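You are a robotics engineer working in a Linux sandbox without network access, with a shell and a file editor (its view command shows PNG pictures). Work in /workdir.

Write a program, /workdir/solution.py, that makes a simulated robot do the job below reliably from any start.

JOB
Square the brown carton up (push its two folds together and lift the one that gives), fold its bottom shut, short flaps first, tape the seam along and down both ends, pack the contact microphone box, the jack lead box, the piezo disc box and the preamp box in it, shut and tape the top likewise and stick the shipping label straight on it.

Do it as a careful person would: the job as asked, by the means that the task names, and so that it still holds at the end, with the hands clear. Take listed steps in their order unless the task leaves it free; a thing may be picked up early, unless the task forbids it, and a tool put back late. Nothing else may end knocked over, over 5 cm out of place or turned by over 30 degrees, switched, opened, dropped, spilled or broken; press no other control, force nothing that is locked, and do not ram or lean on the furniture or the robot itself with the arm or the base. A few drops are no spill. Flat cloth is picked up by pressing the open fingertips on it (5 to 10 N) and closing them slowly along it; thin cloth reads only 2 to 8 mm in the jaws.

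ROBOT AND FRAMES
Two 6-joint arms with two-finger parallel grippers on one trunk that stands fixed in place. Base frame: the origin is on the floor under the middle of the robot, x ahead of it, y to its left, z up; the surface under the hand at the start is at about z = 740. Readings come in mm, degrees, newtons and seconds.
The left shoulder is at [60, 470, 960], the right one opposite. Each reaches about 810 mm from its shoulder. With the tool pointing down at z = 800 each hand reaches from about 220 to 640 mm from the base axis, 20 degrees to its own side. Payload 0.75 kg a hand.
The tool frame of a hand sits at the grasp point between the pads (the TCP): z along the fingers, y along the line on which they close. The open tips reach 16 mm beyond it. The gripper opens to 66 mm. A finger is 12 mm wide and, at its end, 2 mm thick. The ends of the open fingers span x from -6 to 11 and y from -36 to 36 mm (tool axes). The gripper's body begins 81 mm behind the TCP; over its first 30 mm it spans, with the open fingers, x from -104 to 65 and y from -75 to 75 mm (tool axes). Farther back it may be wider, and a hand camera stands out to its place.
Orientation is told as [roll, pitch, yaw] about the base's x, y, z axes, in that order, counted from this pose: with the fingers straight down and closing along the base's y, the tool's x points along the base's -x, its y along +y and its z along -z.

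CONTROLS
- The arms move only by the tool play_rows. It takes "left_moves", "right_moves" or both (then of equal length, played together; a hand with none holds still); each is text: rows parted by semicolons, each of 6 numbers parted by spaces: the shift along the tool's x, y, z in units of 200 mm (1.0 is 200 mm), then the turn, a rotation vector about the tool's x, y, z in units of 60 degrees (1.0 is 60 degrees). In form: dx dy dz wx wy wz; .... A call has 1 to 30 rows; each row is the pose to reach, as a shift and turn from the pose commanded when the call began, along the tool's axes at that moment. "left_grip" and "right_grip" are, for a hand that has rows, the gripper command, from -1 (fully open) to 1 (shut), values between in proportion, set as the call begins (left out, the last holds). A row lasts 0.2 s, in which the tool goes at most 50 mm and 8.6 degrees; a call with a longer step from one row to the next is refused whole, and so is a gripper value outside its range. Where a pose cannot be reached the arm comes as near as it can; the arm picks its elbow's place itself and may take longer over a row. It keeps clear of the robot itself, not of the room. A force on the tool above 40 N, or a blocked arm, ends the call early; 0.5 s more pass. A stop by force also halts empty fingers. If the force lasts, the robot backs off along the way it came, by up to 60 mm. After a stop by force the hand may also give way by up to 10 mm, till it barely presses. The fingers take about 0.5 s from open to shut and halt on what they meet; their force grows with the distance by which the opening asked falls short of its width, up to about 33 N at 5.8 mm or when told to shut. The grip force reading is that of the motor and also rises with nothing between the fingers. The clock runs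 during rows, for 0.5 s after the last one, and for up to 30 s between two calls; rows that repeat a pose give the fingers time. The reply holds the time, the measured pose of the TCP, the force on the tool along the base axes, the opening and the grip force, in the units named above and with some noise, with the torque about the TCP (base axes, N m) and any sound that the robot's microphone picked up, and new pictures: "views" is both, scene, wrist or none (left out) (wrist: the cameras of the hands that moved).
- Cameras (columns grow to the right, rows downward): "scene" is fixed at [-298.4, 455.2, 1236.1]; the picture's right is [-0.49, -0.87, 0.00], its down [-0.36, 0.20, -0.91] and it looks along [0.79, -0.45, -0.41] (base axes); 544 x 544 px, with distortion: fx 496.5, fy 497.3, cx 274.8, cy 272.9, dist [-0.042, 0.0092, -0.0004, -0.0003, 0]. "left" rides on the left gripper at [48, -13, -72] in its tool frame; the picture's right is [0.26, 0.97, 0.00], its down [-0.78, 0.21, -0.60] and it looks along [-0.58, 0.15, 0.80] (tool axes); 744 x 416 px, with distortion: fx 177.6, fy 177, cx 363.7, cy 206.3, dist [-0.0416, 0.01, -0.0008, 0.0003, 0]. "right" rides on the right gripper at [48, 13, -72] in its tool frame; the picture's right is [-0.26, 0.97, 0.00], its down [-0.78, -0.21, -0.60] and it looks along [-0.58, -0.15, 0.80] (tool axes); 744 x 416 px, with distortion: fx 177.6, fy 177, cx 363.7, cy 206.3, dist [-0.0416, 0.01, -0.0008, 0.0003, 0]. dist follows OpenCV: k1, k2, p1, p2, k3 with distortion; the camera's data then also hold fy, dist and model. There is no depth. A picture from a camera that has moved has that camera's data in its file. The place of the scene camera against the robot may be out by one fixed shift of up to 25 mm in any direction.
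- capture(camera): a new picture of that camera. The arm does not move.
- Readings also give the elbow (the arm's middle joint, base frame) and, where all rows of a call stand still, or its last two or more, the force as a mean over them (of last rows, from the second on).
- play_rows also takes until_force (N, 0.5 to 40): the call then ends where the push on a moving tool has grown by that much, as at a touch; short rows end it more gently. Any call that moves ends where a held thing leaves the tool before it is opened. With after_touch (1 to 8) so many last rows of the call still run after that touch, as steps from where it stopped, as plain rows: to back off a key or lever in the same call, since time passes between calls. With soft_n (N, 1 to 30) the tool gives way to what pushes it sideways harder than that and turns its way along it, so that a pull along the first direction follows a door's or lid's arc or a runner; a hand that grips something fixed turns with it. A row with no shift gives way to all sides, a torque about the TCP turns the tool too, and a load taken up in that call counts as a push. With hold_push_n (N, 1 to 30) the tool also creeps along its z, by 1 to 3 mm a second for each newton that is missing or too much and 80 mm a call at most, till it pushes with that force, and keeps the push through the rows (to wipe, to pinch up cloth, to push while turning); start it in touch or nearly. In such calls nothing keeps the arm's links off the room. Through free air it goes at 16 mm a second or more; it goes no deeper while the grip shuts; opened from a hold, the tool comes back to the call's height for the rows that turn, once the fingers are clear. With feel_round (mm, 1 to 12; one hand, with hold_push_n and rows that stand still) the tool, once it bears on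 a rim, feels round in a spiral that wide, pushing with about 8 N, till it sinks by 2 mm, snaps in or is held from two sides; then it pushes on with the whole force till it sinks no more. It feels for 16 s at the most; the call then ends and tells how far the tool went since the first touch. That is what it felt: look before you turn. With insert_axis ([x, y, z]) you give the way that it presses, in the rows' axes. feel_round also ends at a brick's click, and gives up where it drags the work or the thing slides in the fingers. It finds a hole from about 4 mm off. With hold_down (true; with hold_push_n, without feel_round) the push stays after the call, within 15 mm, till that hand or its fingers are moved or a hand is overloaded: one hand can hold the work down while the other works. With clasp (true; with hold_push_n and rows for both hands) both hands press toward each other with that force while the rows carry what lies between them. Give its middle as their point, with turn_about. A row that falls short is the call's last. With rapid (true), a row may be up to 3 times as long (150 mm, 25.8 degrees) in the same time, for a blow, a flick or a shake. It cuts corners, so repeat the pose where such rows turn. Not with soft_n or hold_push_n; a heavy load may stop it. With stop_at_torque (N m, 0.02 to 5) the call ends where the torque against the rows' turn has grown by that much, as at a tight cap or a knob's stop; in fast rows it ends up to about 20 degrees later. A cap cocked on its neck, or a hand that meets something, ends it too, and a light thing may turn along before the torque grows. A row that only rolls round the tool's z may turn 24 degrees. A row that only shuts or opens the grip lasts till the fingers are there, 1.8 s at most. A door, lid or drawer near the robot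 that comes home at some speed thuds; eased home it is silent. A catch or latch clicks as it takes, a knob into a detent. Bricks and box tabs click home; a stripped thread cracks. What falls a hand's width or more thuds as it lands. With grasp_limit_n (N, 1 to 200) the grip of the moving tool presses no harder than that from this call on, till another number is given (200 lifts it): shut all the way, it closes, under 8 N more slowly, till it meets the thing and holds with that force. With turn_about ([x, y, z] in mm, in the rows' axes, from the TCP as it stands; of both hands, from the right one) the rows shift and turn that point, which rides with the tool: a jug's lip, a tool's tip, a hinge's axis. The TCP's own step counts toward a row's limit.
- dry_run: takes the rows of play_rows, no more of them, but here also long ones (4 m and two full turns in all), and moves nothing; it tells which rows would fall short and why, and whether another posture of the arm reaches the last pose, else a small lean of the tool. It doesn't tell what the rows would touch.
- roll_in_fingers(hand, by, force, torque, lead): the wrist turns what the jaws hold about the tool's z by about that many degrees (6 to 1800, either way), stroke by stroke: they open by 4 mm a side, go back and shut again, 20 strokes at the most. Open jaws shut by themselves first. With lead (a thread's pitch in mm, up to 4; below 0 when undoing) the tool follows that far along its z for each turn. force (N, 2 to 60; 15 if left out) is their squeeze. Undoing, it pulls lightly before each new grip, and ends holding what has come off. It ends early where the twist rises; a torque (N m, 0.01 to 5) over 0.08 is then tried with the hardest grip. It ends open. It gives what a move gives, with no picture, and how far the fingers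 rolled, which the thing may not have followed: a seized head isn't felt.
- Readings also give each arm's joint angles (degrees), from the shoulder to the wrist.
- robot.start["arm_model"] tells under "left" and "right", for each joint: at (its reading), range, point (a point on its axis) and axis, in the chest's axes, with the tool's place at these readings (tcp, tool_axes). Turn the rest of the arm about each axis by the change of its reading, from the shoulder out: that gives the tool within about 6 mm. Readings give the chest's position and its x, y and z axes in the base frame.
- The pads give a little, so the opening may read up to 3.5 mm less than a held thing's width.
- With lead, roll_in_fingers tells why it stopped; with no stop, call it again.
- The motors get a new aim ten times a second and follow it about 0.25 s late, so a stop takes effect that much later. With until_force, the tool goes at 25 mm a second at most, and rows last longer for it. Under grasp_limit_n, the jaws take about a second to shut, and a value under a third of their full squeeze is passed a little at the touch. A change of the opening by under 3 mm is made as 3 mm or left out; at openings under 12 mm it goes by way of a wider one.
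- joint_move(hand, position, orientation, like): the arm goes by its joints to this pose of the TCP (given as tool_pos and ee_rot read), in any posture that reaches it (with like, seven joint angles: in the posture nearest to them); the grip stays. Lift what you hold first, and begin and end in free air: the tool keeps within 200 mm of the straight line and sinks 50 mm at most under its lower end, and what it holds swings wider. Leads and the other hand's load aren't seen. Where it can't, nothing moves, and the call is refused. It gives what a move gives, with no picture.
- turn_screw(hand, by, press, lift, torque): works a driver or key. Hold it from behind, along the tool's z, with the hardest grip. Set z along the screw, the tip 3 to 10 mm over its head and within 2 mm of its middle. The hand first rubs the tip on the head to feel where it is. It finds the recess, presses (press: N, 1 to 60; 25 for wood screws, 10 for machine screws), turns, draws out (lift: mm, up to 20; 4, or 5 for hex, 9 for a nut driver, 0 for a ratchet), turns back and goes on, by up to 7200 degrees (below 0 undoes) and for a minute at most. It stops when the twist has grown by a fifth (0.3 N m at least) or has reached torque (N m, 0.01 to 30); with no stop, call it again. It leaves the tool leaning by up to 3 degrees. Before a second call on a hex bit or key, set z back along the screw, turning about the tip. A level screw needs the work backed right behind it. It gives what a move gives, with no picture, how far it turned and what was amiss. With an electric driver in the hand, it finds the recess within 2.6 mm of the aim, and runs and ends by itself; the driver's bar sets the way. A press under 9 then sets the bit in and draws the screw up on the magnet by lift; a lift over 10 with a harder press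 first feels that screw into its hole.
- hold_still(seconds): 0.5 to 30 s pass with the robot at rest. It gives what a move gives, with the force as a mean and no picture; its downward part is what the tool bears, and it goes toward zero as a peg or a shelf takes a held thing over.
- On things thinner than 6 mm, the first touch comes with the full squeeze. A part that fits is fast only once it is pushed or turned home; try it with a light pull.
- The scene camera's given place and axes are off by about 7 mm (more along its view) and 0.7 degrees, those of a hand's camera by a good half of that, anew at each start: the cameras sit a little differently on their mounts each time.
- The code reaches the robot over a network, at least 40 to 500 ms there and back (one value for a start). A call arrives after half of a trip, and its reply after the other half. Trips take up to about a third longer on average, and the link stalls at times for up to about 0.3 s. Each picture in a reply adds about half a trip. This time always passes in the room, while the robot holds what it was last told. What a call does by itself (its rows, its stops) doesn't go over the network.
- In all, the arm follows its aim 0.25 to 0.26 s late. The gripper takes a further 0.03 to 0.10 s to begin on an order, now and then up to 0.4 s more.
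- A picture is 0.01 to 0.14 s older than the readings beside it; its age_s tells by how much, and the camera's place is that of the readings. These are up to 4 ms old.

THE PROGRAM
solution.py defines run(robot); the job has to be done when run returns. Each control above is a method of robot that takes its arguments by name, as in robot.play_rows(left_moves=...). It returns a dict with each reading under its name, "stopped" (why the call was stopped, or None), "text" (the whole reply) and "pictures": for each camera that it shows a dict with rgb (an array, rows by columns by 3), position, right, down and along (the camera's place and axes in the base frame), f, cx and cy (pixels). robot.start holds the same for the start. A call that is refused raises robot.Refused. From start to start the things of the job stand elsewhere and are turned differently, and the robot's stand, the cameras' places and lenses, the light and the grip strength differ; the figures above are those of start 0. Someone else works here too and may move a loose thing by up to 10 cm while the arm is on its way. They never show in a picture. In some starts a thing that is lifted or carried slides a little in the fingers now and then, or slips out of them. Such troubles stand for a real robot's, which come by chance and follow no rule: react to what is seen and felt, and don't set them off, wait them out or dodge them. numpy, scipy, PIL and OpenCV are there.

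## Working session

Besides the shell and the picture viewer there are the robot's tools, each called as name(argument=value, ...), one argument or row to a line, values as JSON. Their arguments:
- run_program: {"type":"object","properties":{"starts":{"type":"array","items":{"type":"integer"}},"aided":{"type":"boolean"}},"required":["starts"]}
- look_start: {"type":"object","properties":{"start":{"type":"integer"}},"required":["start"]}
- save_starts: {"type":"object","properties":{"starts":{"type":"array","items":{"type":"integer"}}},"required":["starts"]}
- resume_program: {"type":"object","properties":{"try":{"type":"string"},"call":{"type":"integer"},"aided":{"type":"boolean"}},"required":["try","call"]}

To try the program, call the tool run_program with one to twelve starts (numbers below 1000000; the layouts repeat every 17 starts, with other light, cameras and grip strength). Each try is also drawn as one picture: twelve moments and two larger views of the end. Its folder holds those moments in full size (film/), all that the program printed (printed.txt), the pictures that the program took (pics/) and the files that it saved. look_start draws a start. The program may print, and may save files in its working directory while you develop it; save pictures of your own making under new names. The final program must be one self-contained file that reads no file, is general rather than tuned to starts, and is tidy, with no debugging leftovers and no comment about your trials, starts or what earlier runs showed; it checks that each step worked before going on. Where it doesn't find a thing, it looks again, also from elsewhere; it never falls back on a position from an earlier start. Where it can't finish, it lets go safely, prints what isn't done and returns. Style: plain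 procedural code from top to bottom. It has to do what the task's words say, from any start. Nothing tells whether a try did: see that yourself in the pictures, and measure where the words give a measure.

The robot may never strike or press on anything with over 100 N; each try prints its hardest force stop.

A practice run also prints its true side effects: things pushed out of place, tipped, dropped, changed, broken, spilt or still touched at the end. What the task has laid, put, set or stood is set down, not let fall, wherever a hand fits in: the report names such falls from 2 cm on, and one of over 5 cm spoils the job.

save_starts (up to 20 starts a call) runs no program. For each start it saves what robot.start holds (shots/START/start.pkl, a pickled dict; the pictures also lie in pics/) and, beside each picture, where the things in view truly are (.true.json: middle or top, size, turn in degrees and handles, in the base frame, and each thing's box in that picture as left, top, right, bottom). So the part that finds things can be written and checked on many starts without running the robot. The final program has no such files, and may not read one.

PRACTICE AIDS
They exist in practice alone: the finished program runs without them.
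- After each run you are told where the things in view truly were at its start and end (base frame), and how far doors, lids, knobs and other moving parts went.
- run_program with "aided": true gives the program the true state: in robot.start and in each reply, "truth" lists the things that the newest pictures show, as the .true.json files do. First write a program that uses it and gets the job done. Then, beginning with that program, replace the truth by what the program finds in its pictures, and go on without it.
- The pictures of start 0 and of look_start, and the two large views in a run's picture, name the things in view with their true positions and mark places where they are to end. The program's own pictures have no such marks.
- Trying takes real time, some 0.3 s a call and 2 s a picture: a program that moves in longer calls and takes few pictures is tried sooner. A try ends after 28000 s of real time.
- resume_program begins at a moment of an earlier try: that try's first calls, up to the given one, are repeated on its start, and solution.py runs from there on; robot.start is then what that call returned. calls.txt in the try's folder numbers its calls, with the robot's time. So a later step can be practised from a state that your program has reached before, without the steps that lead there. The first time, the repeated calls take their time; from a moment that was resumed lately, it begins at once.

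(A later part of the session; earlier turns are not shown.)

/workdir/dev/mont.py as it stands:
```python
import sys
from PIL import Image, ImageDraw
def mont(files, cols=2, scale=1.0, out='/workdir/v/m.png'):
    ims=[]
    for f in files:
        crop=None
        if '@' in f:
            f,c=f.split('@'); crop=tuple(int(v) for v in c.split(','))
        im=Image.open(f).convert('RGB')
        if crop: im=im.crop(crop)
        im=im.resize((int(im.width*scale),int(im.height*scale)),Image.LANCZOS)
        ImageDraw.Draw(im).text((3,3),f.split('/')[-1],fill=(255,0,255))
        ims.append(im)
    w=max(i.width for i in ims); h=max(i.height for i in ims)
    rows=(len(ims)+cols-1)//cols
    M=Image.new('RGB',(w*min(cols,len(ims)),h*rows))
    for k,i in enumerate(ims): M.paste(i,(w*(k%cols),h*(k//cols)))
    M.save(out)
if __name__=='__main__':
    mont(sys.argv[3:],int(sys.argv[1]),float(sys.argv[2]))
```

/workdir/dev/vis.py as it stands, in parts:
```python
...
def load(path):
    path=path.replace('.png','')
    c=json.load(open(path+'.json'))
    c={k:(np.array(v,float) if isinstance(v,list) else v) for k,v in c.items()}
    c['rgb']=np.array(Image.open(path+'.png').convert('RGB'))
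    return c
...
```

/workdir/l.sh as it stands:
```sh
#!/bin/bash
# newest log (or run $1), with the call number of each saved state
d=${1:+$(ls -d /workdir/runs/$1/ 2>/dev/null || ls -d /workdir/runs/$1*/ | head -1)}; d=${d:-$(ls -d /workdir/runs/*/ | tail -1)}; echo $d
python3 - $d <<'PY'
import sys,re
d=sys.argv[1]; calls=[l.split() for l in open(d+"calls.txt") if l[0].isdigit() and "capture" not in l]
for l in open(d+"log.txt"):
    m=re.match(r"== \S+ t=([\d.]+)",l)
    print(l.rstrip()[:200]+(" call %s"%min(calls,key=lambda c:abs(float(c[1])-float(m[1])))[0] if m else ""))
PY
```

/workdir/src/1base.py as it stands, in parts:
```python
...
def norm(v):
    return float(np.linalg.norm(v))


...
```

```bash
cd /workdir; ./l.sh 107_start216 | awk '/== shut\+ t/,/== gun\+ t/' | cut -c1-170
```

```text
== shut+ t=1079.0 call 496
  see#157 gun 0.95 [391,-335,771] phi 3 tilt 0 || err [0, -2, 2] yaw -0 tilt 0
tilt 0 -1 slack 17
  see#159 gun 0.91 [391,-335,769] phi 3 tilt 0 || err [0, -2, 0] yaw -0 tilt 0
gun t=1101.1 | r [395,-334,763] off [0,1,-1] F [-4,-1,0] w 21.8
   !! 1104.1 stopped in row 7 (right hand): the held thing left the tool; the commanded pose is now the measured one
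  DROPPED gun
  see#161 gun 0.95 [388,-346,769] phi 2 tilt 0 || err [1, -4, 0] yaw -0 tilt 0
tilt 0 -1 slack 17
  see#163 gun 0.90 [388,-344,769] phi 2 tilt 0 || err [0, -2, 0] yaw -0 tilt 0
gun t=1128.2 | r [392,-345,760] off [0,0,-2] F [0,2,6] w 21.8
  see#165 gun 0.85* [-0,1,0] phi -0 tilt 24 || err [0, -3, -2] yaw 3 tilt 26
== gun+ t=1132.5 call 522
```

```bash
cd /workdir; python3 - <<'EOF'
import cv2, glob, json, numpy as np
best = []
for f in sorted(glob.glob("runs/106_start207/pics/*_[lr]*.png")):
    d = json.load(open(f[:-4] + ".json"))
    l = np.array([d["right"], d["down"], d["along"]]) @ (np.array([800, 80, 860]) - d["position"])
    if l[2] > 0 and abs(l[0] / l[2]) < 1.2 and abs(l[1] / l[2]) < 0.7: best.append((round(np.linalg.norm(l)), f[-14:], (l[:2] / l[2]).round(2).tolist()))
print(sorted(best)[:8])
EOF
python3 dev/mont.py 1 3.2 start0/pics/000_scene.png@0,90,300,350
```

```text
[(432, 's/475_left.png', [0.49, 0.12]), (451, 's/378_left.png', [-0.49, 0.32]), (453, 's/007_left.png', [0.64, 0.45]), (460, '/524_right.png', [-0.04, -0.35]), (463, '/443_right.png', [-0.01, 0.44]), (464, 's/120_left.png', [0.96, 0.11]), (466, 's/413_left.png', [-1.17, 0.5]), (469, 's/026_left.png', [0.49, 0.54])]
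```

View /workdir/v/m.png

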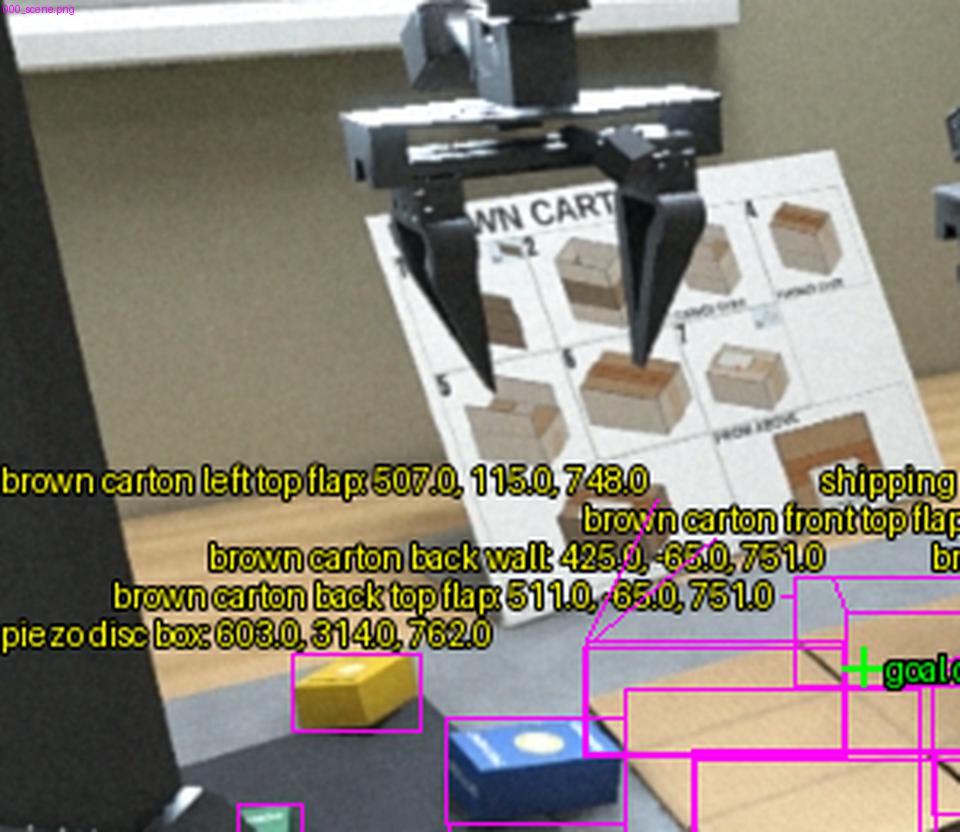

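```bash
cd /workdir; python3 dev/mont.py 1 4 runs/106_start215/film/09_1663s.png@0,95,245,310
```

```text
(no output)
```

View /workdir/v/m.png

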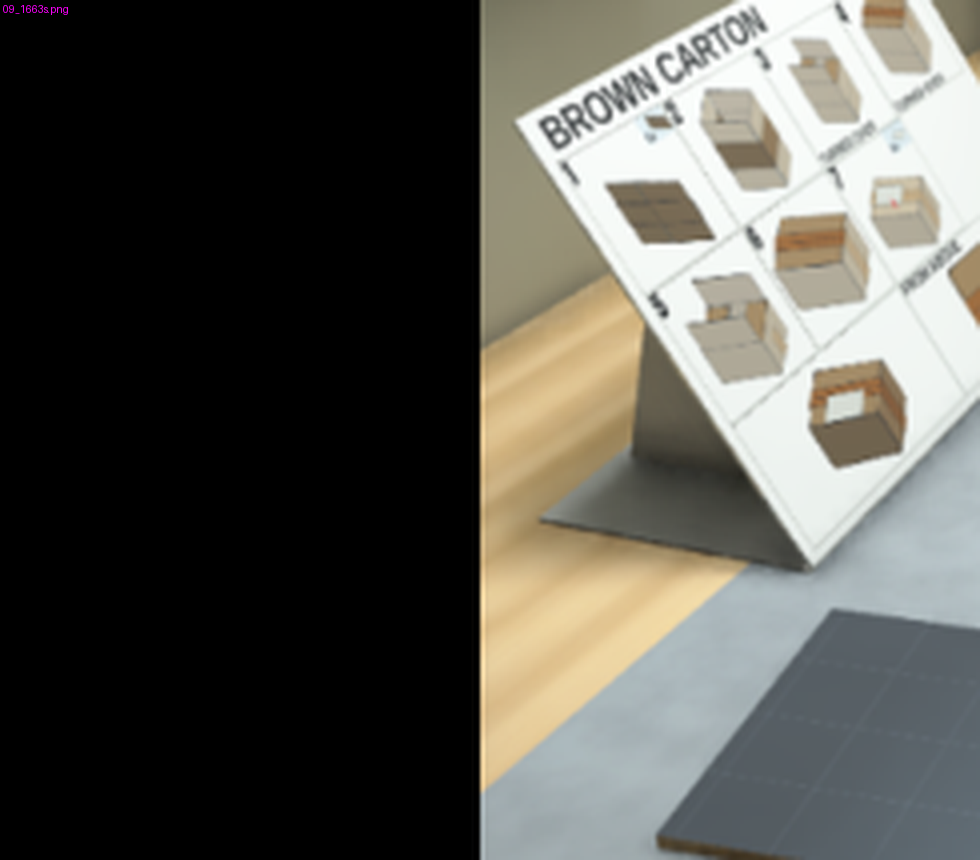

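run_program(
  starts=[233,234,235,236,237,238,239,240,241,242,243,244],
  aided=true,
)

```text
start 233: the program ran to its end; ended at 1460 s after 822 calls; force stops 0; side effects: none; picture: runs/108_start233/film.png
truly, at the start (base frame, mm): contact microphone box middle [587.0, 382.0, 766.0], turned 121.0 degrees; brown carton inside top [382.0, 35.0, 818.0], turned -90.0 degrees; jack lead box middle [401.0, 325.0, 765.0], turned 145.0 degrees; piezo disc box middle [305.0, 426.0, 761.0], turned -165.0 degrees; preamp box middle [280.0, 212.0, 763.0], turned 18.0 degrees; shipping label middle [451.0, -479.0, 815.0], turned -102.0 degrees; brown carton back bottom flap middle [338.0, -115.0, 751.0], turned to 0.0 degrees (shut 90.0, open 0.0); brown carton front bottom flap middle [338.0, 35.0, 742.0], turned to 0.0 degrees (shut 90.0, open 0.0); brown carton left bottom flap middle [342.0, 65.0, 748.0], turned to 0.0 degrees (shut 90.0, open 0.0); order board middle [433.0, 324.0, 744.0], turned -86.0 degrees; brown carton back wall middle [425.0, -115.0, 751.0], turned to 178.0 degrees (shut 90.0, open 0.0); brown carton left wall middle [424.0, 65.0, 748.0], turned to 2.0 degrees (shut 90.0, open 0.0); brown carton back top flap middle [511.0, -115.0, 751.0], turned to 0.0 degrees (shut 90.0, open 0.0); brown carton left top flap middle [507.0, 65.0, 748.0], turned to 0.0 degrees (shut 90.0, open 0.0); brown carton front top flap middle [511.0, 35.0, 742.0], turned to 0.0 degrees (shut 90.0, open 0.0); red tape gun middle [437.0, -312.0, 769.0], turned 4.0 degrees
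truly, at the end (base frame, mm): brown carton middle [428.0, 22.0, 790.0], turned -39.0 degrees; shipping label middle [362.0, -65.0, 840.0], turned 51.0 degrees; red tape gun middle [440.0, -311.0, 769.0], turned 2.0 degrees; order board middle [433.0, 324.0, 744.0], turned -86.0 degrees; brown carton back top flap middle [355.0, -67.0, 838.0], turned to 90.5 degrees (shut 90.0, open 0.0); label feeder middle [477.0, -485.0, 777.0], turned -102.0 degrees; brown carton back wall middle [331.0, -96.0, 790.0], turned to 89.8 degrees (shut 90.0, open 0.0); brown carton right top flap middle [433.0, -80.0, 832.0], turned to 93.0 degrees (shut 90.0, open 0.0); brown carton right wall middle [462.0, -104.0, 790.0], turned to 90.2 degrees (shut 90.0, open 0.0); brown carton front top flap middle [404.0, -7.0, 838.0], turned to 90.5 degrees (shut 90.0, open 0.0); brown carton left top flap middle [326.0, 6.0, 832.0], turned to 93.9 degrees (shut 90.0, open 0.0); brown carton left wall middle [297.0, 30.0, 790.0], turned to 90.2 degrees (shut 90.0, open 0.0)
truly, parts that move: brown carton back bottom flap turns from 90 (shut) to 0 (open) degrees: 0 at the start, -15.8 to 90.5 on the way, 90.2 at the end; brown carton front bottom flap turns from 90 (shut) to 0 (open) degrees: 0 at the start, -1.5 to 90.5 on the way, 90.1 at the end; brown carton left bottom flap turns from 90 (shut) to 0 (open) degrees: 0 at the start, -0.1 to 151.8 on the way, 89.8 at the end; brown carton back wall turns from 90 (shut) to 0 (open) degrees: 178 at the start, 45 to 178 on the way, 89.8 at the end; brown carton left wall turns from 90 (shut) to 0 (open) degrees: 2 at the start, 2 to 135 on the way, 90.2 at the end; brown carton back top flap turns from 90 (shut) to 0 (open) degrees: 0 at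 the start, -51.8 to 90.6 on the way, 90.5 at the end; brown carton left top flap turns from 90 (shut) to 0 (open) degrees: 0 at the start, -1.4 to 155.1 on the way, 93.9 at the end; brown carton front top flap turns from 90 (shut) to 0 (open) degrees: 0 at the start, -53.2 to 90.6 on the way, 90.5 at the end
The carton is packed, taped and labelled.

start 234: the program ran to its end; ended at 1465 s after 718 calls; force stops 0; side effects: none; picture: runs/108_start234/film.png
truly, at the start (base frame, mm): brown carton middle [425.0, 85.0, 742.0], turned -90.0 degrees; contact microphone box middle [609.0, 284.0, 767.0], turned 5.0 degrees; brown carton inside top [382.0, 85.0, 818.0], turned -90.0 degrees; jack lead box middle [379.0, 378.0, 765.0], turned 148.0 degrees; piezo disc box middle [323.0, 247.0, 763.0], turned 35.0 degrees; preamp box middle [450.0, 279.0, 766.0], turned 130.0 degrees; shipping label middle [400.0, -435.0, 815.0], turned -88.0 degrees; order board middle [464.0, 328.0, 744.0], turned -88.0 degrees; brown carton left wall middle [425.0, 115.0, 748.0], turned to 2.0 degrees (shut 90.0, open 0.0); brown carton left top flap middle [507.0, 115.0, 748.0], turned to 0.0 degrees (shut 90.0, open 0.0); brown carton back bottom flap middle [338.0, -65.0, 751.0], turned to 0.0 degrees (shut 90.0, open 0.0); brown carton left bottom flap middle [342.0, 115.0, 748.0], turned to 0.0 degrees (shut 90.0, open 0.0); brown carton front top flap middle [511.0, 85.0, 742.0], turned to 0.0 degrees (shut 90.0, open 0.0); brown carton front bottom flap middle [338.0, 85.0, 742.0], turned to 0.0 degrees (shut 90.0, open 0.0); brown carton back wall middle [425.0, -65.0, 751.0], turned to 178.0 degrees (shut 90.0, open 0.0); brown carton back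 top flap middle [511.0, -65.0, 751.0], turned to 0.0 degrees (shut 90.0, open 0.0)
truly, at the end (base frame, mm): brown carton middle [424.0, 14.0, 790.0], turned -40.0 degrees; shipping label middle [350.0, -68.0, 840.0], turned 51.0 degrees; label feeder middle [426.0, -435.0, 777.0], turned -88.0 degrees; red tape gun middle [432.0, -260.0, 769.0], turned 7.0 degrees; order board middle [464.0, 328.0, 744.0], turned -88.0 degrees; brown carton back top flap middle [346.0, -71.0, 838.0], turned to 90.4 degrees (shut 90.0, open 0.0); brown carton right top flap middle [426.0, -87.0, 832.0], turned to 93.4 degrees (shut 90.0, open 0.0); brown carton back wall middle [321.0, -100.0, 790.0], turned to 88.6 degrees (shut 90.0, open 0.0); brown carton right wall middle [454.0, -112.0, 790.0], turned to 91.4 degrees (shut 90.0, open 0.0); brown carton front top flap middle [399.0, -15.0, 838.0], turned to 90.4 degrees (shut 90.0, open 0.0); brown carton left top flap middle [319.0, 1.0, 832.0], turned to 93.5 degrees (shut 90.0, open 0.0); brown carton left wall middle [291.0, 26.0, 790.0], turned to 91.4 degrees (shut 90.0, open 0.0)
truly, parts that move: brown carton left wall turns from 90 (shut) to 0 (open) degrees: 2 at the start, 2 to 135 on the way, 91.4 at the end; brown carton left top flap turns from 90 (shut) to 0 (open) degrees: 0 at the start, -1.7 to 157.8 on the way, 93.5 at the end; brown carton back bottom flap turns from 90 (shut) to 0 (open) degrees: 0 at the start, -18.6 to 90.3 on the way, 90.1 at the end; brown carton left bottom flap turns from 90 (shut) to 0 (open) degrees: 0 at the start, -0.1 to 148.4 on the way, 89.7 at the end; brown carton front top flap turns from 90 (shut) to 0 (open) degrees: 0 at the start, -53.6 to 90.5 on the way, 90.4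 at the end; brown carton front bottom flap turns from 90 (shut) to 0 (open) degrees: 0 at the start, -1.5 to 90.3 on the way, 90 at the end; brown carton back wall turns from 90 (shut) to 0 (open) degrees: 178 at the start, 45 to 178 on the way, 88.6 at the end; brown carton back top flap turns from 90 (shut) to 0 (open) degrees: 0 at the start, -53.7 to 90.6 on the way, 90.4 at the end
The carton is packed, taped and labelled.

start 235: the program ran to its end; ended at 1162 s after 709 calls; force stops 0; side effects: none; picture: runs/108_start235/film.png
truly, at the start (base frame, mm): brown carton middle [425.0, 85.0, 742.0], turned -90.0 degrees; contact microphone box middle [599.0, 438.0, 765.0], turned 136.0 degrees; brown carton inside top [382.0, 85.0, 818.0], turned -90.0 degrees; jack lead box middle [570.0, 285.0, 765.0], turned -16.0 degrees; piezo disc box middle [475.0, 304.0, 763.0], turned 5.0 degrees; preamp box middle [481.0, 421.0, 766.0], turned 64.0 degrees; shipping label middle [453.0, -422.0, 815.0], turned -91.0 degrees; brown carton back bottom flap middle [338.0, -65.0, 751.0], turned to 0.0 degrees (shut 90.0, open 0.0); brown carton back wall middle [425.0, -65.0, 751.0], turned to 178.0 degrees (shut 90.0, open 0.0); brown carton front bottom flap middle [338.0, 85.0, 742.0], turned to 0.0 degrees (shut 90.0, open 0.0); brown carton back top flap middle [511.0, -65.0, 751.0], turned to 0.0 degrees (shut 90.0, open 0.0); brown carton left bottom flap middle [342.0, 115.0, 748.0], turned to 0.0 degrees (shut 90.0, open 0.0); brown carton left wall middle [425.0, 115.0, 748.0], turned to 2.0 degrees (shut 90.0, open 0.0); red tape gun middle [445.0, -265.0, 769.0], turned 10.0 degrees; brown carton front top flap middle [511.0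, 85.0, 742.0], turned to 0.0 degrees (shut 90.0, open 0.0); order board middle [444.0, 350.0, 744.0], turned -85.0 degrees
truly, at the end (base frame, mm): brown carton middle [429.0, 24.0, 790.0], turned -40.0 degrees; shipping label middle [360.0, -60.0, 840.0], turned 51.0 degrees; red tape gun middle [448.0, -264.0, 769.0], turned 9.0 degrees; order board middle [444.0, 350.0, 744.0], turned -85.0 degrees; label feeder middle [479.0, -422.0, 777.0], turned -91.0 degrees; brown carton back top flap middle [352.0, -62.0, 838.0], turned to 90.3 degrees (shut 90.0, open 0.0); brown carton right top flap middle [431.0, -77.0, 834.0], turned to 90.8 degrees (shut 90.0, open 0.0); brown carton back wall middle [328.0, -91.0, 790.0], turned to 89.1 degrees (shut 90.0, open 0.0); brown carton right wall middle [460.0, -103.0, 790.0], turned to 90.9 degrees (shut 90.0, open 0.0); brown carton front top flap middle [404.0, -5.0, 838.0], turned to 90.3 degrees (shut 90.0, open 0.0); brown carton left top flap middle [326.0, 11.0, 834.0], turned to 90.5 degrees (shut 90.0, open 0.0); brown carton left wall middle [297.0, 36.0, 790.0], turned to 90.9 degrees (shut 90.0, open 0.0)
truly, parts that move: brown carton back bottom flap turns from 90 (shut) to 0 (open) degrees: 0 at the start, -14.4 to 90.6 on the way, 90.3 at the end; brown carton back wall turns from 90 (shut) to 0 (open) degrees: 178 at the start, 45 to 178 on the way, 89.1 at the end; brown carton front bottom flap turns from 90 (shut) to 0 (open) degrees: 0 at the start, -1.5 to 90.5 on the way, 90.3 at the end; brown carton back top flap turns from 90 (shut) to 0 (open) degrees: 0 at the start, -52.5 to 90.4 on the way, 90.3 at the end; brown carton left bottom flap turns from 90 (shut) to 0 (open) degrees: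 0 at the start, 0 to 155.9 on the way, 90 at the end; brown carton left wall turns from 90 (shut) to 0 (open) degrees: 2 at the start, 2 to 135 on the way, 90.9 at the end; brown carton front top flap turns from 90 (shut) to 0 (open) degrees: 0 at the start, -54.8 to 90.4 on the way, 90.3 at the end; brown carton left top flap turns from 90 (shut) to 0 (open) degrees: 0 at the start, -2.1 to 151.7 on the way, 90.5 at the end
The carton is packed, taped and labelled.

start 236: the program ran to its end; ended at 273 s after 139 calls; force stops 1, the hardest at 40 N; side effects: none; picture: runs/108_start236/film.png
truly, at the start (base frame, mm): brown carton middle [425.0, 85.0, 742.0], turned -90.0 degrees; contact microphone box middle [559.0, 308.0, 767.0], turned -7.0 degrees; brown carton inside top [382.0, 85.0, 818.0], turned -90.0 degrees; jack lead box middle [363.0, 453.0, 762.0], turned -107.0 degrees; piezo disc box middle [308.0, 236.0, 762.0], turned -81.0 degrees; preamp box middle [477.0, 384.0, 766.0], turned -85.0 degrees; shipping label middle [448.0, -426.0, 815.0], turned -98.0 degrees; brown carton back bottom flap middle [338.0, -65.0, 751.0], turned to 0.0 degrees (shut 90.0, open 0.0); brown carton back wall middle [425.0, -65.0, 751.0], turned to 178.0 degrees (shut 90.0, open 0.0); brown carton front bottom flap middle [338.0, 85.0, 742.0], turned to 0.0 degrees (shut 90.0, open 0.0); brown carton left bottom flap middle [342.0, 115.0, 748.0], turned to 0.0 degrees (shut 90.0, open 0.0); brown carton back top flap middle [511.0, -65.0, 751.0], turned to 0.0 degrees (shut 90.0, open 0.0); brown carton left wall middle [425.0, 115.0, 748.0], turned to 2.0 degrees (shut 90.0, open 0.0); order board middle [456.0, 337.0, 744.0],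 turned -85.0 degrees; brown carton front top flap middle [511.0, 85.0, 742.0], turned to 0.0 degrees (shut 90.0, open 0.0); brown carton left top flap middle [507.0, 115.0, 748.0], turned to 0.0 degrees (shut 90.0, open 0.0)
truly, at the end (base frame, mm): brown carton middle [337.0, 49.0, 742.0], turned -90.0 degrees; contact microphone box middle [559.0, 308.0, 767.0], turned -7.0 degrees; brown carton inside top [294.0, 49.0, 818.0], turned -90.0 degrees; jack lead box middle [363.0, 453.0, 762.0], turned -107.0 degrees; piezo disc box middle [308.0, 236.0, 762.0], turned -81.0 degrees; preamp box middle [477.0, 384.0, 766.0], turned -85.0 degrees; shipping label middle [448.0, -426.0, 815.0], turned -98.0 degrees; order board middle [456.0, 337.0, 744.0], turned -85.0 degrees; red tape gun middle [448.0, -264.0, 769.0], turned 5.0 degrees; label feeder middle [473.0, -429.0, 777.0], turned -98.0 degrees; brown carton right wall middle [337.0, -129.0, 761.0], turned to 14.7 degrees (shut 90.0, open 0.0); brown carton back wall middle [337.0, -96.0, 784.0], turned to 165.3 degrees (shut 90.0, open 0.0); brown carton right bottom flap middle [254.0, -129.0, 761.0], turned to 0.6 degrees (shut 90.0, open 0.0); brown carton right top flap middle [419.0, -129.0, 761.0], turned to 0.7 degrees (shut 90.0, open 0.0); brown carton back bottom flap middle [250.0, -96.0, 784.0], turned to -0.4 degrees (shut 90.0, open 0.0); brown carton back top flap middle [423.0, -96.0, 784.0], turned to -0.1 degrees (shut 90.0, open 0.0)
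truly, parts that move: brown carton back bottom flap turns from 90 (shut) to 0 (open) degrees: 0 at the start, -5 to 0 on the way, -0.4 at the end; brown carton back wall turns from 90 (shut) to 0 (open) degrees: 178 at the start, 152.1 to 178 on the way, 165.3 at the end; brown carton front bottom flap turns from 90 (shut) to 0 (open) degrees: 0 at the start, 0 to 0.4 on the way, 0.4 at the end; brown carton left bottom flap turns from 90 (shut) to 0 (open) degrees: 0 at the start, 0 to 0.2 on the way, 0.2 at the end; brown carton back top flap turns from 90 (shut) to 0 (open) degrees: 0 at the start, -0.1 to 0 on the way, -0.1 at the end; brown carton left wall turns from 90 (shut) to 0 (open) degrees: 2 at the start, 2 to 27.9 on the way, 14.7 at the end; brown carton front top flap turns from 90 (shut) to 0 (open) degrees: 0 at the start, 0 to 1.4 on the way, 0.5 at the end; brown carton left top flap turns from 90 (shut) to 0 (open) degrees: 0 at the start, -0.8 to 0 on the way, -0.4 at the end
Stopped, because an arm is stopped on its way. Not done: opening the carton; squaring it up; folding the bottom's short flaps; shutting and taping the bottom; turning the carton over; packing the boxes; folding the top's short flaps; shutting and taping the top; sticking the label on.

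start 237: the program ran to its end; ended at 1865 s after 1270 calls; force stops 0; side effects: none; picture: runs/108_start237/film.png
truly, at the start (base frame, mm): brown carton middle [475.0, 35.0, 742.0], turned -90.0 degrees; contact microphone box middle [512.0, 381.0, 767.0], turned -77.0 degrees; brown carton inside top [432.0, 35.0, 818.0], turned -90.0 degrees; jack lead box middle [381.0, 328.0, 765.0], turned -28.0 degrees; piezo disc box middle [637.0, 232.0, 761.0], turned 45.0 degrees; preamp box middle [499.0, 203.0, 764.0], turned 88.0 degrees; shipping label middle [454.0, -485.0, 815.0], turned -79.0 degrees; brown carton left bottom flap middle [392.0, 65.0, 748.0], turned to 0.0 degrees (shut 90.0, open 0.0); order board middle [502.0, 316.0, 744.0], turned -78.0 degrees; brown carton back bottom flap middle [388.0, -115.0, 751.0], turned to 0.0 degrees (shut 90.0, open 0.0); brown carton left wall middle [475.0, 65.0, 748.0], turned to 2.0 degrees (shut 90.0, open 0.0); brown carton front bottom flap middle [388.0, 35.0, 742.0], turned to 0.0 degrees (shut 90.0, open 0.0); brown carton right bottom flap middle [392.0, -145.0, 744.0], turned to -0.0 degrees (shut 90.0, open 0.0); brown carton back wall middle [475.0, -115.0, 751.0], turned to 178.0 degrees (shut 90.0, open 0.0); brown carton left top flap middle [557.0, 65.0, 748.0], turned to 0.0 degrees (shut 90.0, open 0.0); brown carton front top flap middle [561.0, 35.0, 742.0], turned to 0.0 degrees (shut 90.0, open 0.0)
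truly, at the end (base frame, mm): brown carton middle [425.0, 24.0, 790.0], turned -40.0 degrees; shipping label middle [356.0, -63.0, 840.0], turned 50.0 degrees; red tape gun middle [483.0, -323.0, 769.0], turned 5.0 degrees; label feeder middle [480.0, -480.0, 777.0], turned -79.0 degrees; order board middle [502.0, 316.0, 744.0], turned -78.0 degrees; brown carton back top flap middle [357.0, -69.0, 838.0], turned to 90.3 degrees (shut 90.0, open 0.0); brown carton back wall middle [332.0, -98.0, 790.0], turned to 92.6 degrees (shut 90.0, open 0.0); brown carton right top flap middle [431.0, -82.0, 832.0], turned to 93.3 degrees (shut 90.0, open 0.0); brown carton right wall middle [461.0, -105.0, 790.0], turned to 87.4 degrees (shut 90.0, open 0.0); brown carton left top flap middle [327.0, 8.0, 833.0], turned to 92.3 degrees (shut 90.0, open 0.0); brown carton left wall middle [296.0, 31.0, 790.0], turned to 87.4 degrees (shut 90.0, open 0.0); brown carton front top flap middle [401.0, -5.0, 838.0], turned to 90.3 degrees (shut 90.0, open 0.0); brown carton front bottom flap middle [401.0, -5.0, 742.0], turned to 90.0 degrees (shut 90.0, open 0.0)
truly, parts that move: brown carton left bottom flap turns from 90 (shut) to 0 (open) degrees: 0 at the start, 0 to 153.1 on the way, 89.8 at the end; brown carton back bottom flap turns from 90 (shut) to 0 (open) degrees: 0 at the start, -21.2 to 90.4 on the way, 90.2 at the end; brown carton left wall turns from 90 (shut) to 0 (open) degrees: 2 at the start, 2 to 135 on the way, 87.4 at the end; brown carton front bottom flap turns from 90 (shut) to 0 (open) degrees: 0 at the start, 0 to 90.5 on the way, 90 at the end; brown carton right bottom flap turns from 90 (shut) to 0 (open) degrees: -0 at the start, -0.5 to 152.2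 on the way, 89.7 at the end; brown carton back wall turns from 90 (shut) to 0 (open) degrees: 178 at the start, 45 to 178 on the way, 92.6 at the end; brown carton left top flap turns from 90 (shut) to 0 (open) degrees: 0 at the start, -1.4 to 155.6 on the way, 92.3 at the end; brown carton front top flap turns from 90 (shut) to 0 (open) degrees: 0 at the start, -51.9 to 90.4 on the way, 90.3 at the end
The carton is packed, taped and labelled.

start 238: the program ran to its end; ended at 1292 s after 672 calls; force stops 0; side effects: none; picture: runs/108_start238/film.png
truly, at the start (base frame, mm): brown carton middle [424.0, 85.0, 742.0], turned -90.0 degrees; contact microphone box middle [418.0, 416.0, 767.0], turned 76.0 degrees; brown carton inside top [382.0, 85.0, 818.0], turned -90.0 degrees; jack lead box middle [453.0, 251.0, 764.0], turned -176.0 degrees; piezo disc box middle [603.0, 314.0, 762.0], turned 47.0 degrees; preamp box middle [312.0, 270.0, 766.0], turned 41.0 degrees; shipping label middle [427.0, -441.0, 815.0], turned -84.0 degrees; brown carton back bottom flap middle [338.0, -65.0, 751.0], turned to 0.0 degrees (shut 90.0, open 0.0); brown carton back wall middle [425.0, -65.0, 751.0], turned to 178.0 degrees (shut 90.0, open 0.0); brown carton front bottom flap middle [338.0, 85.0, 742.0], turned to 0.0 degrees (shut 90.0, open 0.0); brown carton left bottom flap middle [342.0, 115.0, 748.0], turned to 0.0 degrees (shut 90.0, open 0.0); order board middle [442.0, 357.0, 744.0], turned -83.0 degrees; brown carton left wall middle [424.0, 115.0, 748.0], turned to 2.0 degrees (shut 90.0, open 0.0); brown carton back top flap middle [511.0, -65.0, 751.0], turned to 0.0 degrees (shut 90.0, open 0.0); brown carton front top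 flap middle [511.0, 85.0, 742.0], turned to 0.0 degrees (shut 90.0, open 0.0); brown carton left top flap middle [507.0, 115.0, 748.0], turned to 0.0 degrees (shut 90.0, open 0.0)
truly, at the end (base frame, mm): brown carton middle [427.0, 23.0, 790.0], turned -40.0 degrees; shipping label middle [354.0, -63.0, 840.0], turned 52.0 degrees; red tape gun middle [441.0, -265.0, 769.0], turned 7.0 degrees; label feeder middle [453.0, -438.0, 777.0], turned -84.0 degrees; order board middle [442.0, 357.0, 744.0], turned -83.0 degrees; brown carton back top flap middle [353.0, -66.0, 838.0], turned to 90.6 degrees (shut 90.0, open 0.0); brown carton right top flap middle [431.0, -80.0, 831.0], turned to 94.6 degrees (shut 90.0, open 0.0); brown carton back wall middle [329.0, -95.0, 790.0], turned to 90.1 degrees (shut 90.0, open 0.0); brown carton right wall middle [460.0, -105.0, 790.0], turned to 89.9 degrees (shut 90.0, open 0.0); brown carton left top flap middle [325.0, 8.0, 831.0], turned to 94.6 degrees (shut 90.0, open 0.0); brown carton front top flap middle [403.0, -7.0, 838.0], turned to 90.6 degrees (shut 90.0, open 0.0); brown carton left wall middle [296.0, 32.0, 790.0], turned to 89.9 degrees (shut 90.0, open 0.0)
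truly, parts that move: brown carton back bottom flap turns from 90 (shut) to 0 (open) degrees: 0 at the start, -22.7 to 90.3 on the way, 90.1 at the end; brown carton back wall turns from 90 (shut) to 0 (open) degrees: 178 at the start, 45 to 178 on the way, 90.1 at the end; brown carton front bottom flap turns from 90 (shut) to 0 (open) degrees: 0 at the start, -1.5 to 90.3 on the way, 90 at the end; brown carton left bottom flap turns from 90 (shut) to 0 (open) degrees: 0 at the start, -0.2 to 150.3 on the way, 89.8 at the end; brown carton left wall turns from 90 (shut) to 0 (open) degrees: 2 at the start, 2 to 135 on the way, 89.9 at the end; brown carton back top flap turns from 90 (shut) to 0 (open) degrees: 0 at the start, -51.4 to 90.7 on the way, 90.6 at the end; brown carton front top flap turns from 90 (shut) to 0 (open) degrees: 0 at the start, -55 to 90.7 on the way, 90.6 at the end; brown carton left top flap turns from 90 (shut) to 0 (open) degrees: 0 at the start, -1.4 to 155.4 on the way, 94.6 at the end
The carton is packed, taped and labelled.

start 239: the program ran to its end; ended at 1831 s after 1171 calls; force stops 2, the hardest at 40 N; side effects: none; picture: runs/108_start239/film.png
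truly, at the start (base frame, mm): brown carton middle [474.0, 35.0, 742.0], turned -90.0 degrees; contact microphone box middle [589.0, 403.0, 766.0], turned 26.0 degrees; brown carton inside top [432.0, 35.0, 818.0], turned -90.0 degrees; jack lead box middle [510.0, 260.0, 765.0], turned 84.0 degrees; piezo disc box middle [629.0, 251.0, 760.0], turned -130.0 degrees; preamp box middle [358.0, 365.0, 766.0], turned 18.0 degrees; shipping label middle [500.0, -476.0, 815.0], turned -92.0 degrees; brown carton back bottom flap middle [388.0, -115.0, 751.0], turned to 0.0 degrees (shut 90.0, open 0.0); brown carton left bottom flap middle [392.0, 65.0, 748.0], turned to 0.0 degrees (shut 90.0, open 0.0); order board middle [466.0, 313.0, 744.0], turned -99.0 degrees; brown carton left wall middle [474.0, 65.0, 748.0], turned to 2.0 degrees (shut 90.0, open 0.0); brown carton front bottom flap middle [388.0, 35.0, 742.0], turned to 0.0 degrees (shut 90.0, open 0.0); brown carton back wall middle [475.0, -115.0, 751.0], turned to 178.0 degrees (shut 90.0, open 0.0); brown carton left top flap middle [557.0, 65.0, 748.0], turned to 0.0 degrees (shut 90.0, open 0.0); brown carton front top flap middle [561.0, 35.0, 742.0], turned to 0.0 degrees (shut 90.0, open 0.0); brown carton back top flap middle [561.0, -115.0, 751.0], turned to 0.0 degrees (shut 90.0, open 0.0)
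truly, at the end (base frame, mm): brown carton middle [436.0, 26.0, 790.0], turned -38.0 degrees; shipping label middle [369.0, -62.0, 840.0], turned 53.0 degrees; red tape gun middle [478.0, -314.0, 769.0], turned 9.0 degrees; order board middle [466.0, 313.0, 744.0], turned -99.0 degrees; brown carton back top flap middle [361.0, -62.0, 838.0], turned to 90.4 degrees (shut 90.0, open 0.0); brown carton back wall middle [337.0, -92.0, 790.0], turned to 88.3 degrees (shut 90.0, open 0.0); brown carton right top flap middle [441.0, -75.0, 833.0], turned to 92.1 degrees (shut 90.0, open 0.0); label feeder middle [526.0, -477.0, 777.0], turned -92.0 degrees; brown carton right wall middle [470.0, -100.0, 790.0], turned to 91.7 degrees (shut 90.0, open 0.0); brown carton left top flap middle [332.0, 9.0, 832.0], turned to 93.5 degrees (shut 90.0, open 0.0); brown carton front top flap middle [412.0, -4.0, 838.0], turned to 90.3 degrees (shut 90.0, open 0.0); brown carton left wall middle [303.0, 33.0, 790.0], turned to 91.7 degrees (shut 90.0, open 0.0)
truly, parts that move: brown carton back bottom flap turns from 90 (shut) to 0 (open) degrees: 0 at the start, -22.3 to 90.4 on the way, 90.1 at the end; brown carton left bottom flap turns from 90 (shut) to 0 (open) degrees: 0 at the start, -0.8 to 152.5 on the way, 89.8 at the end; brown carton left wall turns from 90 (shut) to 0 (open) degrees: 2 at the start, 2 to 135 on the way, 91.7 at the end; brown carton front bottom flap turns from 90 (shut) to 0 (open) degrees: 0 at the start, 0 to 90.4 on the way, 90.1 at the end; brown carton back wall turns from 90 (shut) to 0 (open) degrees: 178 at the start, 45 to 178 on the way, 88.3 at the end; brown carton left top flap turns from 90 (shut) to 0 (open) degrees: 0 at the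 start, -1.8 to 155.3 on the way, 93.5 at the end; brown carton front top flap turns from 90 (shut) to 0 (open) degrees: 0 at the start, -53.2 to 90.4 on the way, 90.3 at the end; brown carton back top flap turns from 90 (shut) to 0 (open) degrees: 0 at the start, -52.7 to 90.5 on the way, 90.4 at the end
the tape gun is held up
the right arm cannot reach [ 206.  139. 1060.]
The carton is packed, taped and labelled.

start 240: the program ran to its end; ended at 1375 s after 697 calls; force stops 0; side effects: none; picture: runs/108_start240/film.png
truly, at the start (base frame, mm): brown carton middle [475.0, 85.0, 742.0], turned -90.0 degrees; contact microphone box middle [626.0, 345.0, 767.0], turned 122.0 degrees; brown carton inside top [432.0, 85.0, 818.0], turned -90.0 degrees; jack lead box middle [378.0, 418.0, 765.0], turned 158.0 degrees; piezo disc box middle [503.0, 290.0, 763.0], turned -22.0 degrees; preamp box middle [370.0, 242.0, 762.0], turned 78.0 degrees; shipping label middle [504.0, -426.0, 815.0], turned -98.0 degrees; brown carton back bottom flap middle [388.0, -65.0, 751.0], turned to 0.0 degrees (shut 90.0, open 0.0); brown carton back wall middle [475.0, -65.0, 751.0], turned to 178.0 degrees (shut 90.0, open 0.0); brown carton front bottom flap middle [388.0, 85.0, 742.0], turned to 0.0 degrees (shut 90.0, open 0.0); brown carton left bottom flap middle [392.0, 115.0, 748.0], turned to 0.0 degrees (shut 90.0, open 0.0); order board middle [503.0, 354.0, 744.0], turned -93.0 degrees; brown carton back top flap middle [561.0, -65.0, 751.0], turned to 0.0 degrees (shut 90.0, open 0.0); red tape gun middle [498.0, -258.0, 769.0], turned 6.0 degrees; brown carton left wall middle [475.0, 115.0, 748.0], turned to 2.0 degrees (shut 90.0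, open 0.0); brown carton front top flap middle [561.0, 85.0, 742.0], turned to 0.0 degrees (shut 90.0, open 0.0)
truly, at the end (base frame, mm): brown carton middle [431.0, 24.0, 790.0], turned -38.0 degrees; shipping label middle [362.0, -60.0, 840.0], turned 52.0 degrees; order board middle [503.0, 354.0, 744.0], turned -93.0 degrees; red tape gun middle [502.0, -258.0, 769.0], turned 5.0 degrees; brown carton back top flap middle [355.0, -64.0, 838.0], turned to 90.4 degrees (shut 90.0, open 0.0); label feeder middle [530.0, -429.0, 777.0], turned -98.0 degrees; brown carton back wall middle [332.0, -94.0, 790.0], turned to 88.1 degrees (shut 90.0, open 0.0); brown carton right top flap middle [436.0, -76.0, 832.0], turned to 93.2 degrees (shut 90.0, open 0.0); brown carton right wall middle [465.0, -101.0, 790.0], turned to 91.9 degrees (shut 90.0, open 0.0); brown carton front top flap middle [407.0, -6.0, 838.0], turned to 90.4 degrees (shut 90.0, open 0.0); brown carton left top flap middle [326.0, 7.0, 832.0], turned to 92.8 degrees (shut 90.0, open 0.0); brown carton left wall middle [297.0, 31.0, 790.0], turned to 91.9 degrees (shut 90.0, open 0.0)
truly, parts that move: brown carton back bottom flap turns from 90 (shut) to 0 (open) degrees: 0 at the start, -14.5 to 90.3 on the way, 90.1 at the end; brown carton back wall turns from 90 (shut) to 0 (open) degrees: 178 at the start, 45 to 178 on the way, 88.1 at the end; brown carton front bottom flap turns from 90 (shut) to 0 (open) degrees: 0 at the start, -0.6 to 90.3 on the way, 90.1 at the end; brown carton left bottom flap turns from 90 (shut) to 0 (open) degrees: 0 at the start, -0.6 to 152.2 on the way, 89.8 at the end; brown carton back top flap turns from 90 (shut) to 0 (open) degrees: 0 at the start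, -52.7 to 90.4 on the way, 90.4 at the end; brown carton left wall turns from 90 (shut) to 0 (open) degrees: 2 at the start, 2 to 135 on the way, 91.9 at the end; brown carton front top flap turns from 90 (shut) to 0 (open) degrees: 0 at the start, -48.2 to 90.5 on the way, 90.4 at the end; brown carton left top flap turns from 90 (shut) to 0 (open) degrees: 0 at the start, -2 to 154.3 on the way, 92.8 at the end
The carton is packed, taped and labelled.

start 241: the program ran to its end; ended at 1277 s after 808 calls; force stops 0; side effects: none; picture: runs/108_start241/film.png
truly, at the start (base frame, mm): brown carton middle [425.0, 85.0, 742.0], turned -90.0 degrees; contact microphone box middle [596.0, 409.0, 767.0], turned -77.0 degrees; brown carton inside top [382.0, 85.0, 818.0], turned -90.0 degrees; jack lead box middle [487.0, 449.0, 765.0], turned -171.0 degrees; piezo disc box middle [566.0, 288.0, 763.0], turned -48.0 degrees; preamp box middle [464.0, 299.0, 766.0], turned 98.0 degrees; shipping label middle [448.0, -424.0, 815.0], turned -102.0 degrees; brown carton back bottom flap middle [338.0, -65.0, 751.0], turned to 0.0 degrees (shut 90.0, open 0.0); order board middle [464.0, 355.0, 744.0], turned -84.0 degrees; brown carton back wall middle [425.0, -65.0, 751.0], turned to 178.0 degrees (shut 90.0, open 0.0); brown carton front bottom flap middle [338.0, 85.0, 742.0], turned to 0.0 degrees (shut 90.0, open 0.0); brown carton left bottom flap middle [342.0, 115.0, 748.0], turned to 0.0 degrees (shut 90.0, open 0.0); brown carton left wall middle [425.0, 115.0, 748.0], turned to 2.0 degrees (shut 90.0, open 0.0); brown carton back top flap middle [511.0, -65.0, 751.0], turned to 0.0 degrees (shut 90.0, open 0.0); red tape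 gun middle [417.0, -259.0, 769.0], turned 11.0 degrees; brown carton front top flap middle [511.0, 85.0, 742.0], turned to 0.0 degrees (shut 90.0, open 0.0)
truly, at the end (base frame, mm): brown carton middle [429.0, 21.0, 790.0], turned -40.0 degrees; shipping label middle [359.0, -67.0, 840.0], turned 51.0 degrees; red tape gun middle [420.0, -257.0, 769.0], turned 11.0 degrees; label feeder middle [473.0, -429.0, 777.0], turned -102.0 degrees; order board middle [464.0, 355.0, 744.0], turned -84.0 degrees; brown carton back top flap middle [353.0, -66.0, 838.0], turned to 90.6 degrees (shut 90.0, open 0.0); brown carton right top flap middle [433.0, -81.0, 831.0], turned to 94.8 degrees (shut 90.0, open 0.0); brown carton back wall middle [329.0, -96.0, 790.0], turned to 89.0 degrees (shut 90.0, open 0.0); brown carton right wall middle [461.0, -106.0, 790.0], turned to 91.0 degrees (shut 90.0, open 0.0); brown carton front top flap middle [405.0, -9.0, 838.0], turned to 90.5 degrees (shut 90.0, open 0.0); brown carton left top flap middle [326.0, 6.0, 830.0], turned to 96.3 degrees (shut 90.0, open 0.0); brown carton left wall middle [297.0, 30.0, 790.0], turned to 91.0 degrees (shut 90.0, open 0.0)
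truly, parts that move: brown carton back bottom flap turns from 90 (shut) to 0 (open) degrees: 0 at the start, -23.7 to 90.4 on the way, 90.1 at the end; brown carton back wall turns from 90 (shut) to 0 (open) degrees: 178 at the start, 45 to 178 on the way, 89 at the end; brown carton front bottom flap turns from 90 (shut) to 0 (open) degrees: 0 at the start, -1.5 to 90.4 on the way, 90.1 at the end; brown carton left bottom flap turns from 90 (shut) to 0 (open) degrees: 0 at the start, 0 to 151.4 on the way, 89.8 at the end; brown carton left wall turns from 90 (shut) to 0 (open) degrees: 2 at the start, 2 to 135 on the way, 91 at the end; brown carton back top flap turns from 90 (shut) to 0 (open) degrees: 0 at the start, -52.2 to 90.7 on the way, 90.6 at the end; brown carton front top flap turns from 90 (shut) to 0 (open) degrees: 0 at the start, -54.8 to 90.6 on the way, 90.5 at the end; brown carton left top flap turns from 90 (shut) to 0 (open) degrees: 0 at the start, -1.3 to 159.5 on the way, 96.3 at the end
The carton is packed, taped and labelled.

start 242: the program ran to its end; ended at 1266 s after 706 calls; force stops 0; side effects: none; picture: runs/108_start242/film.png
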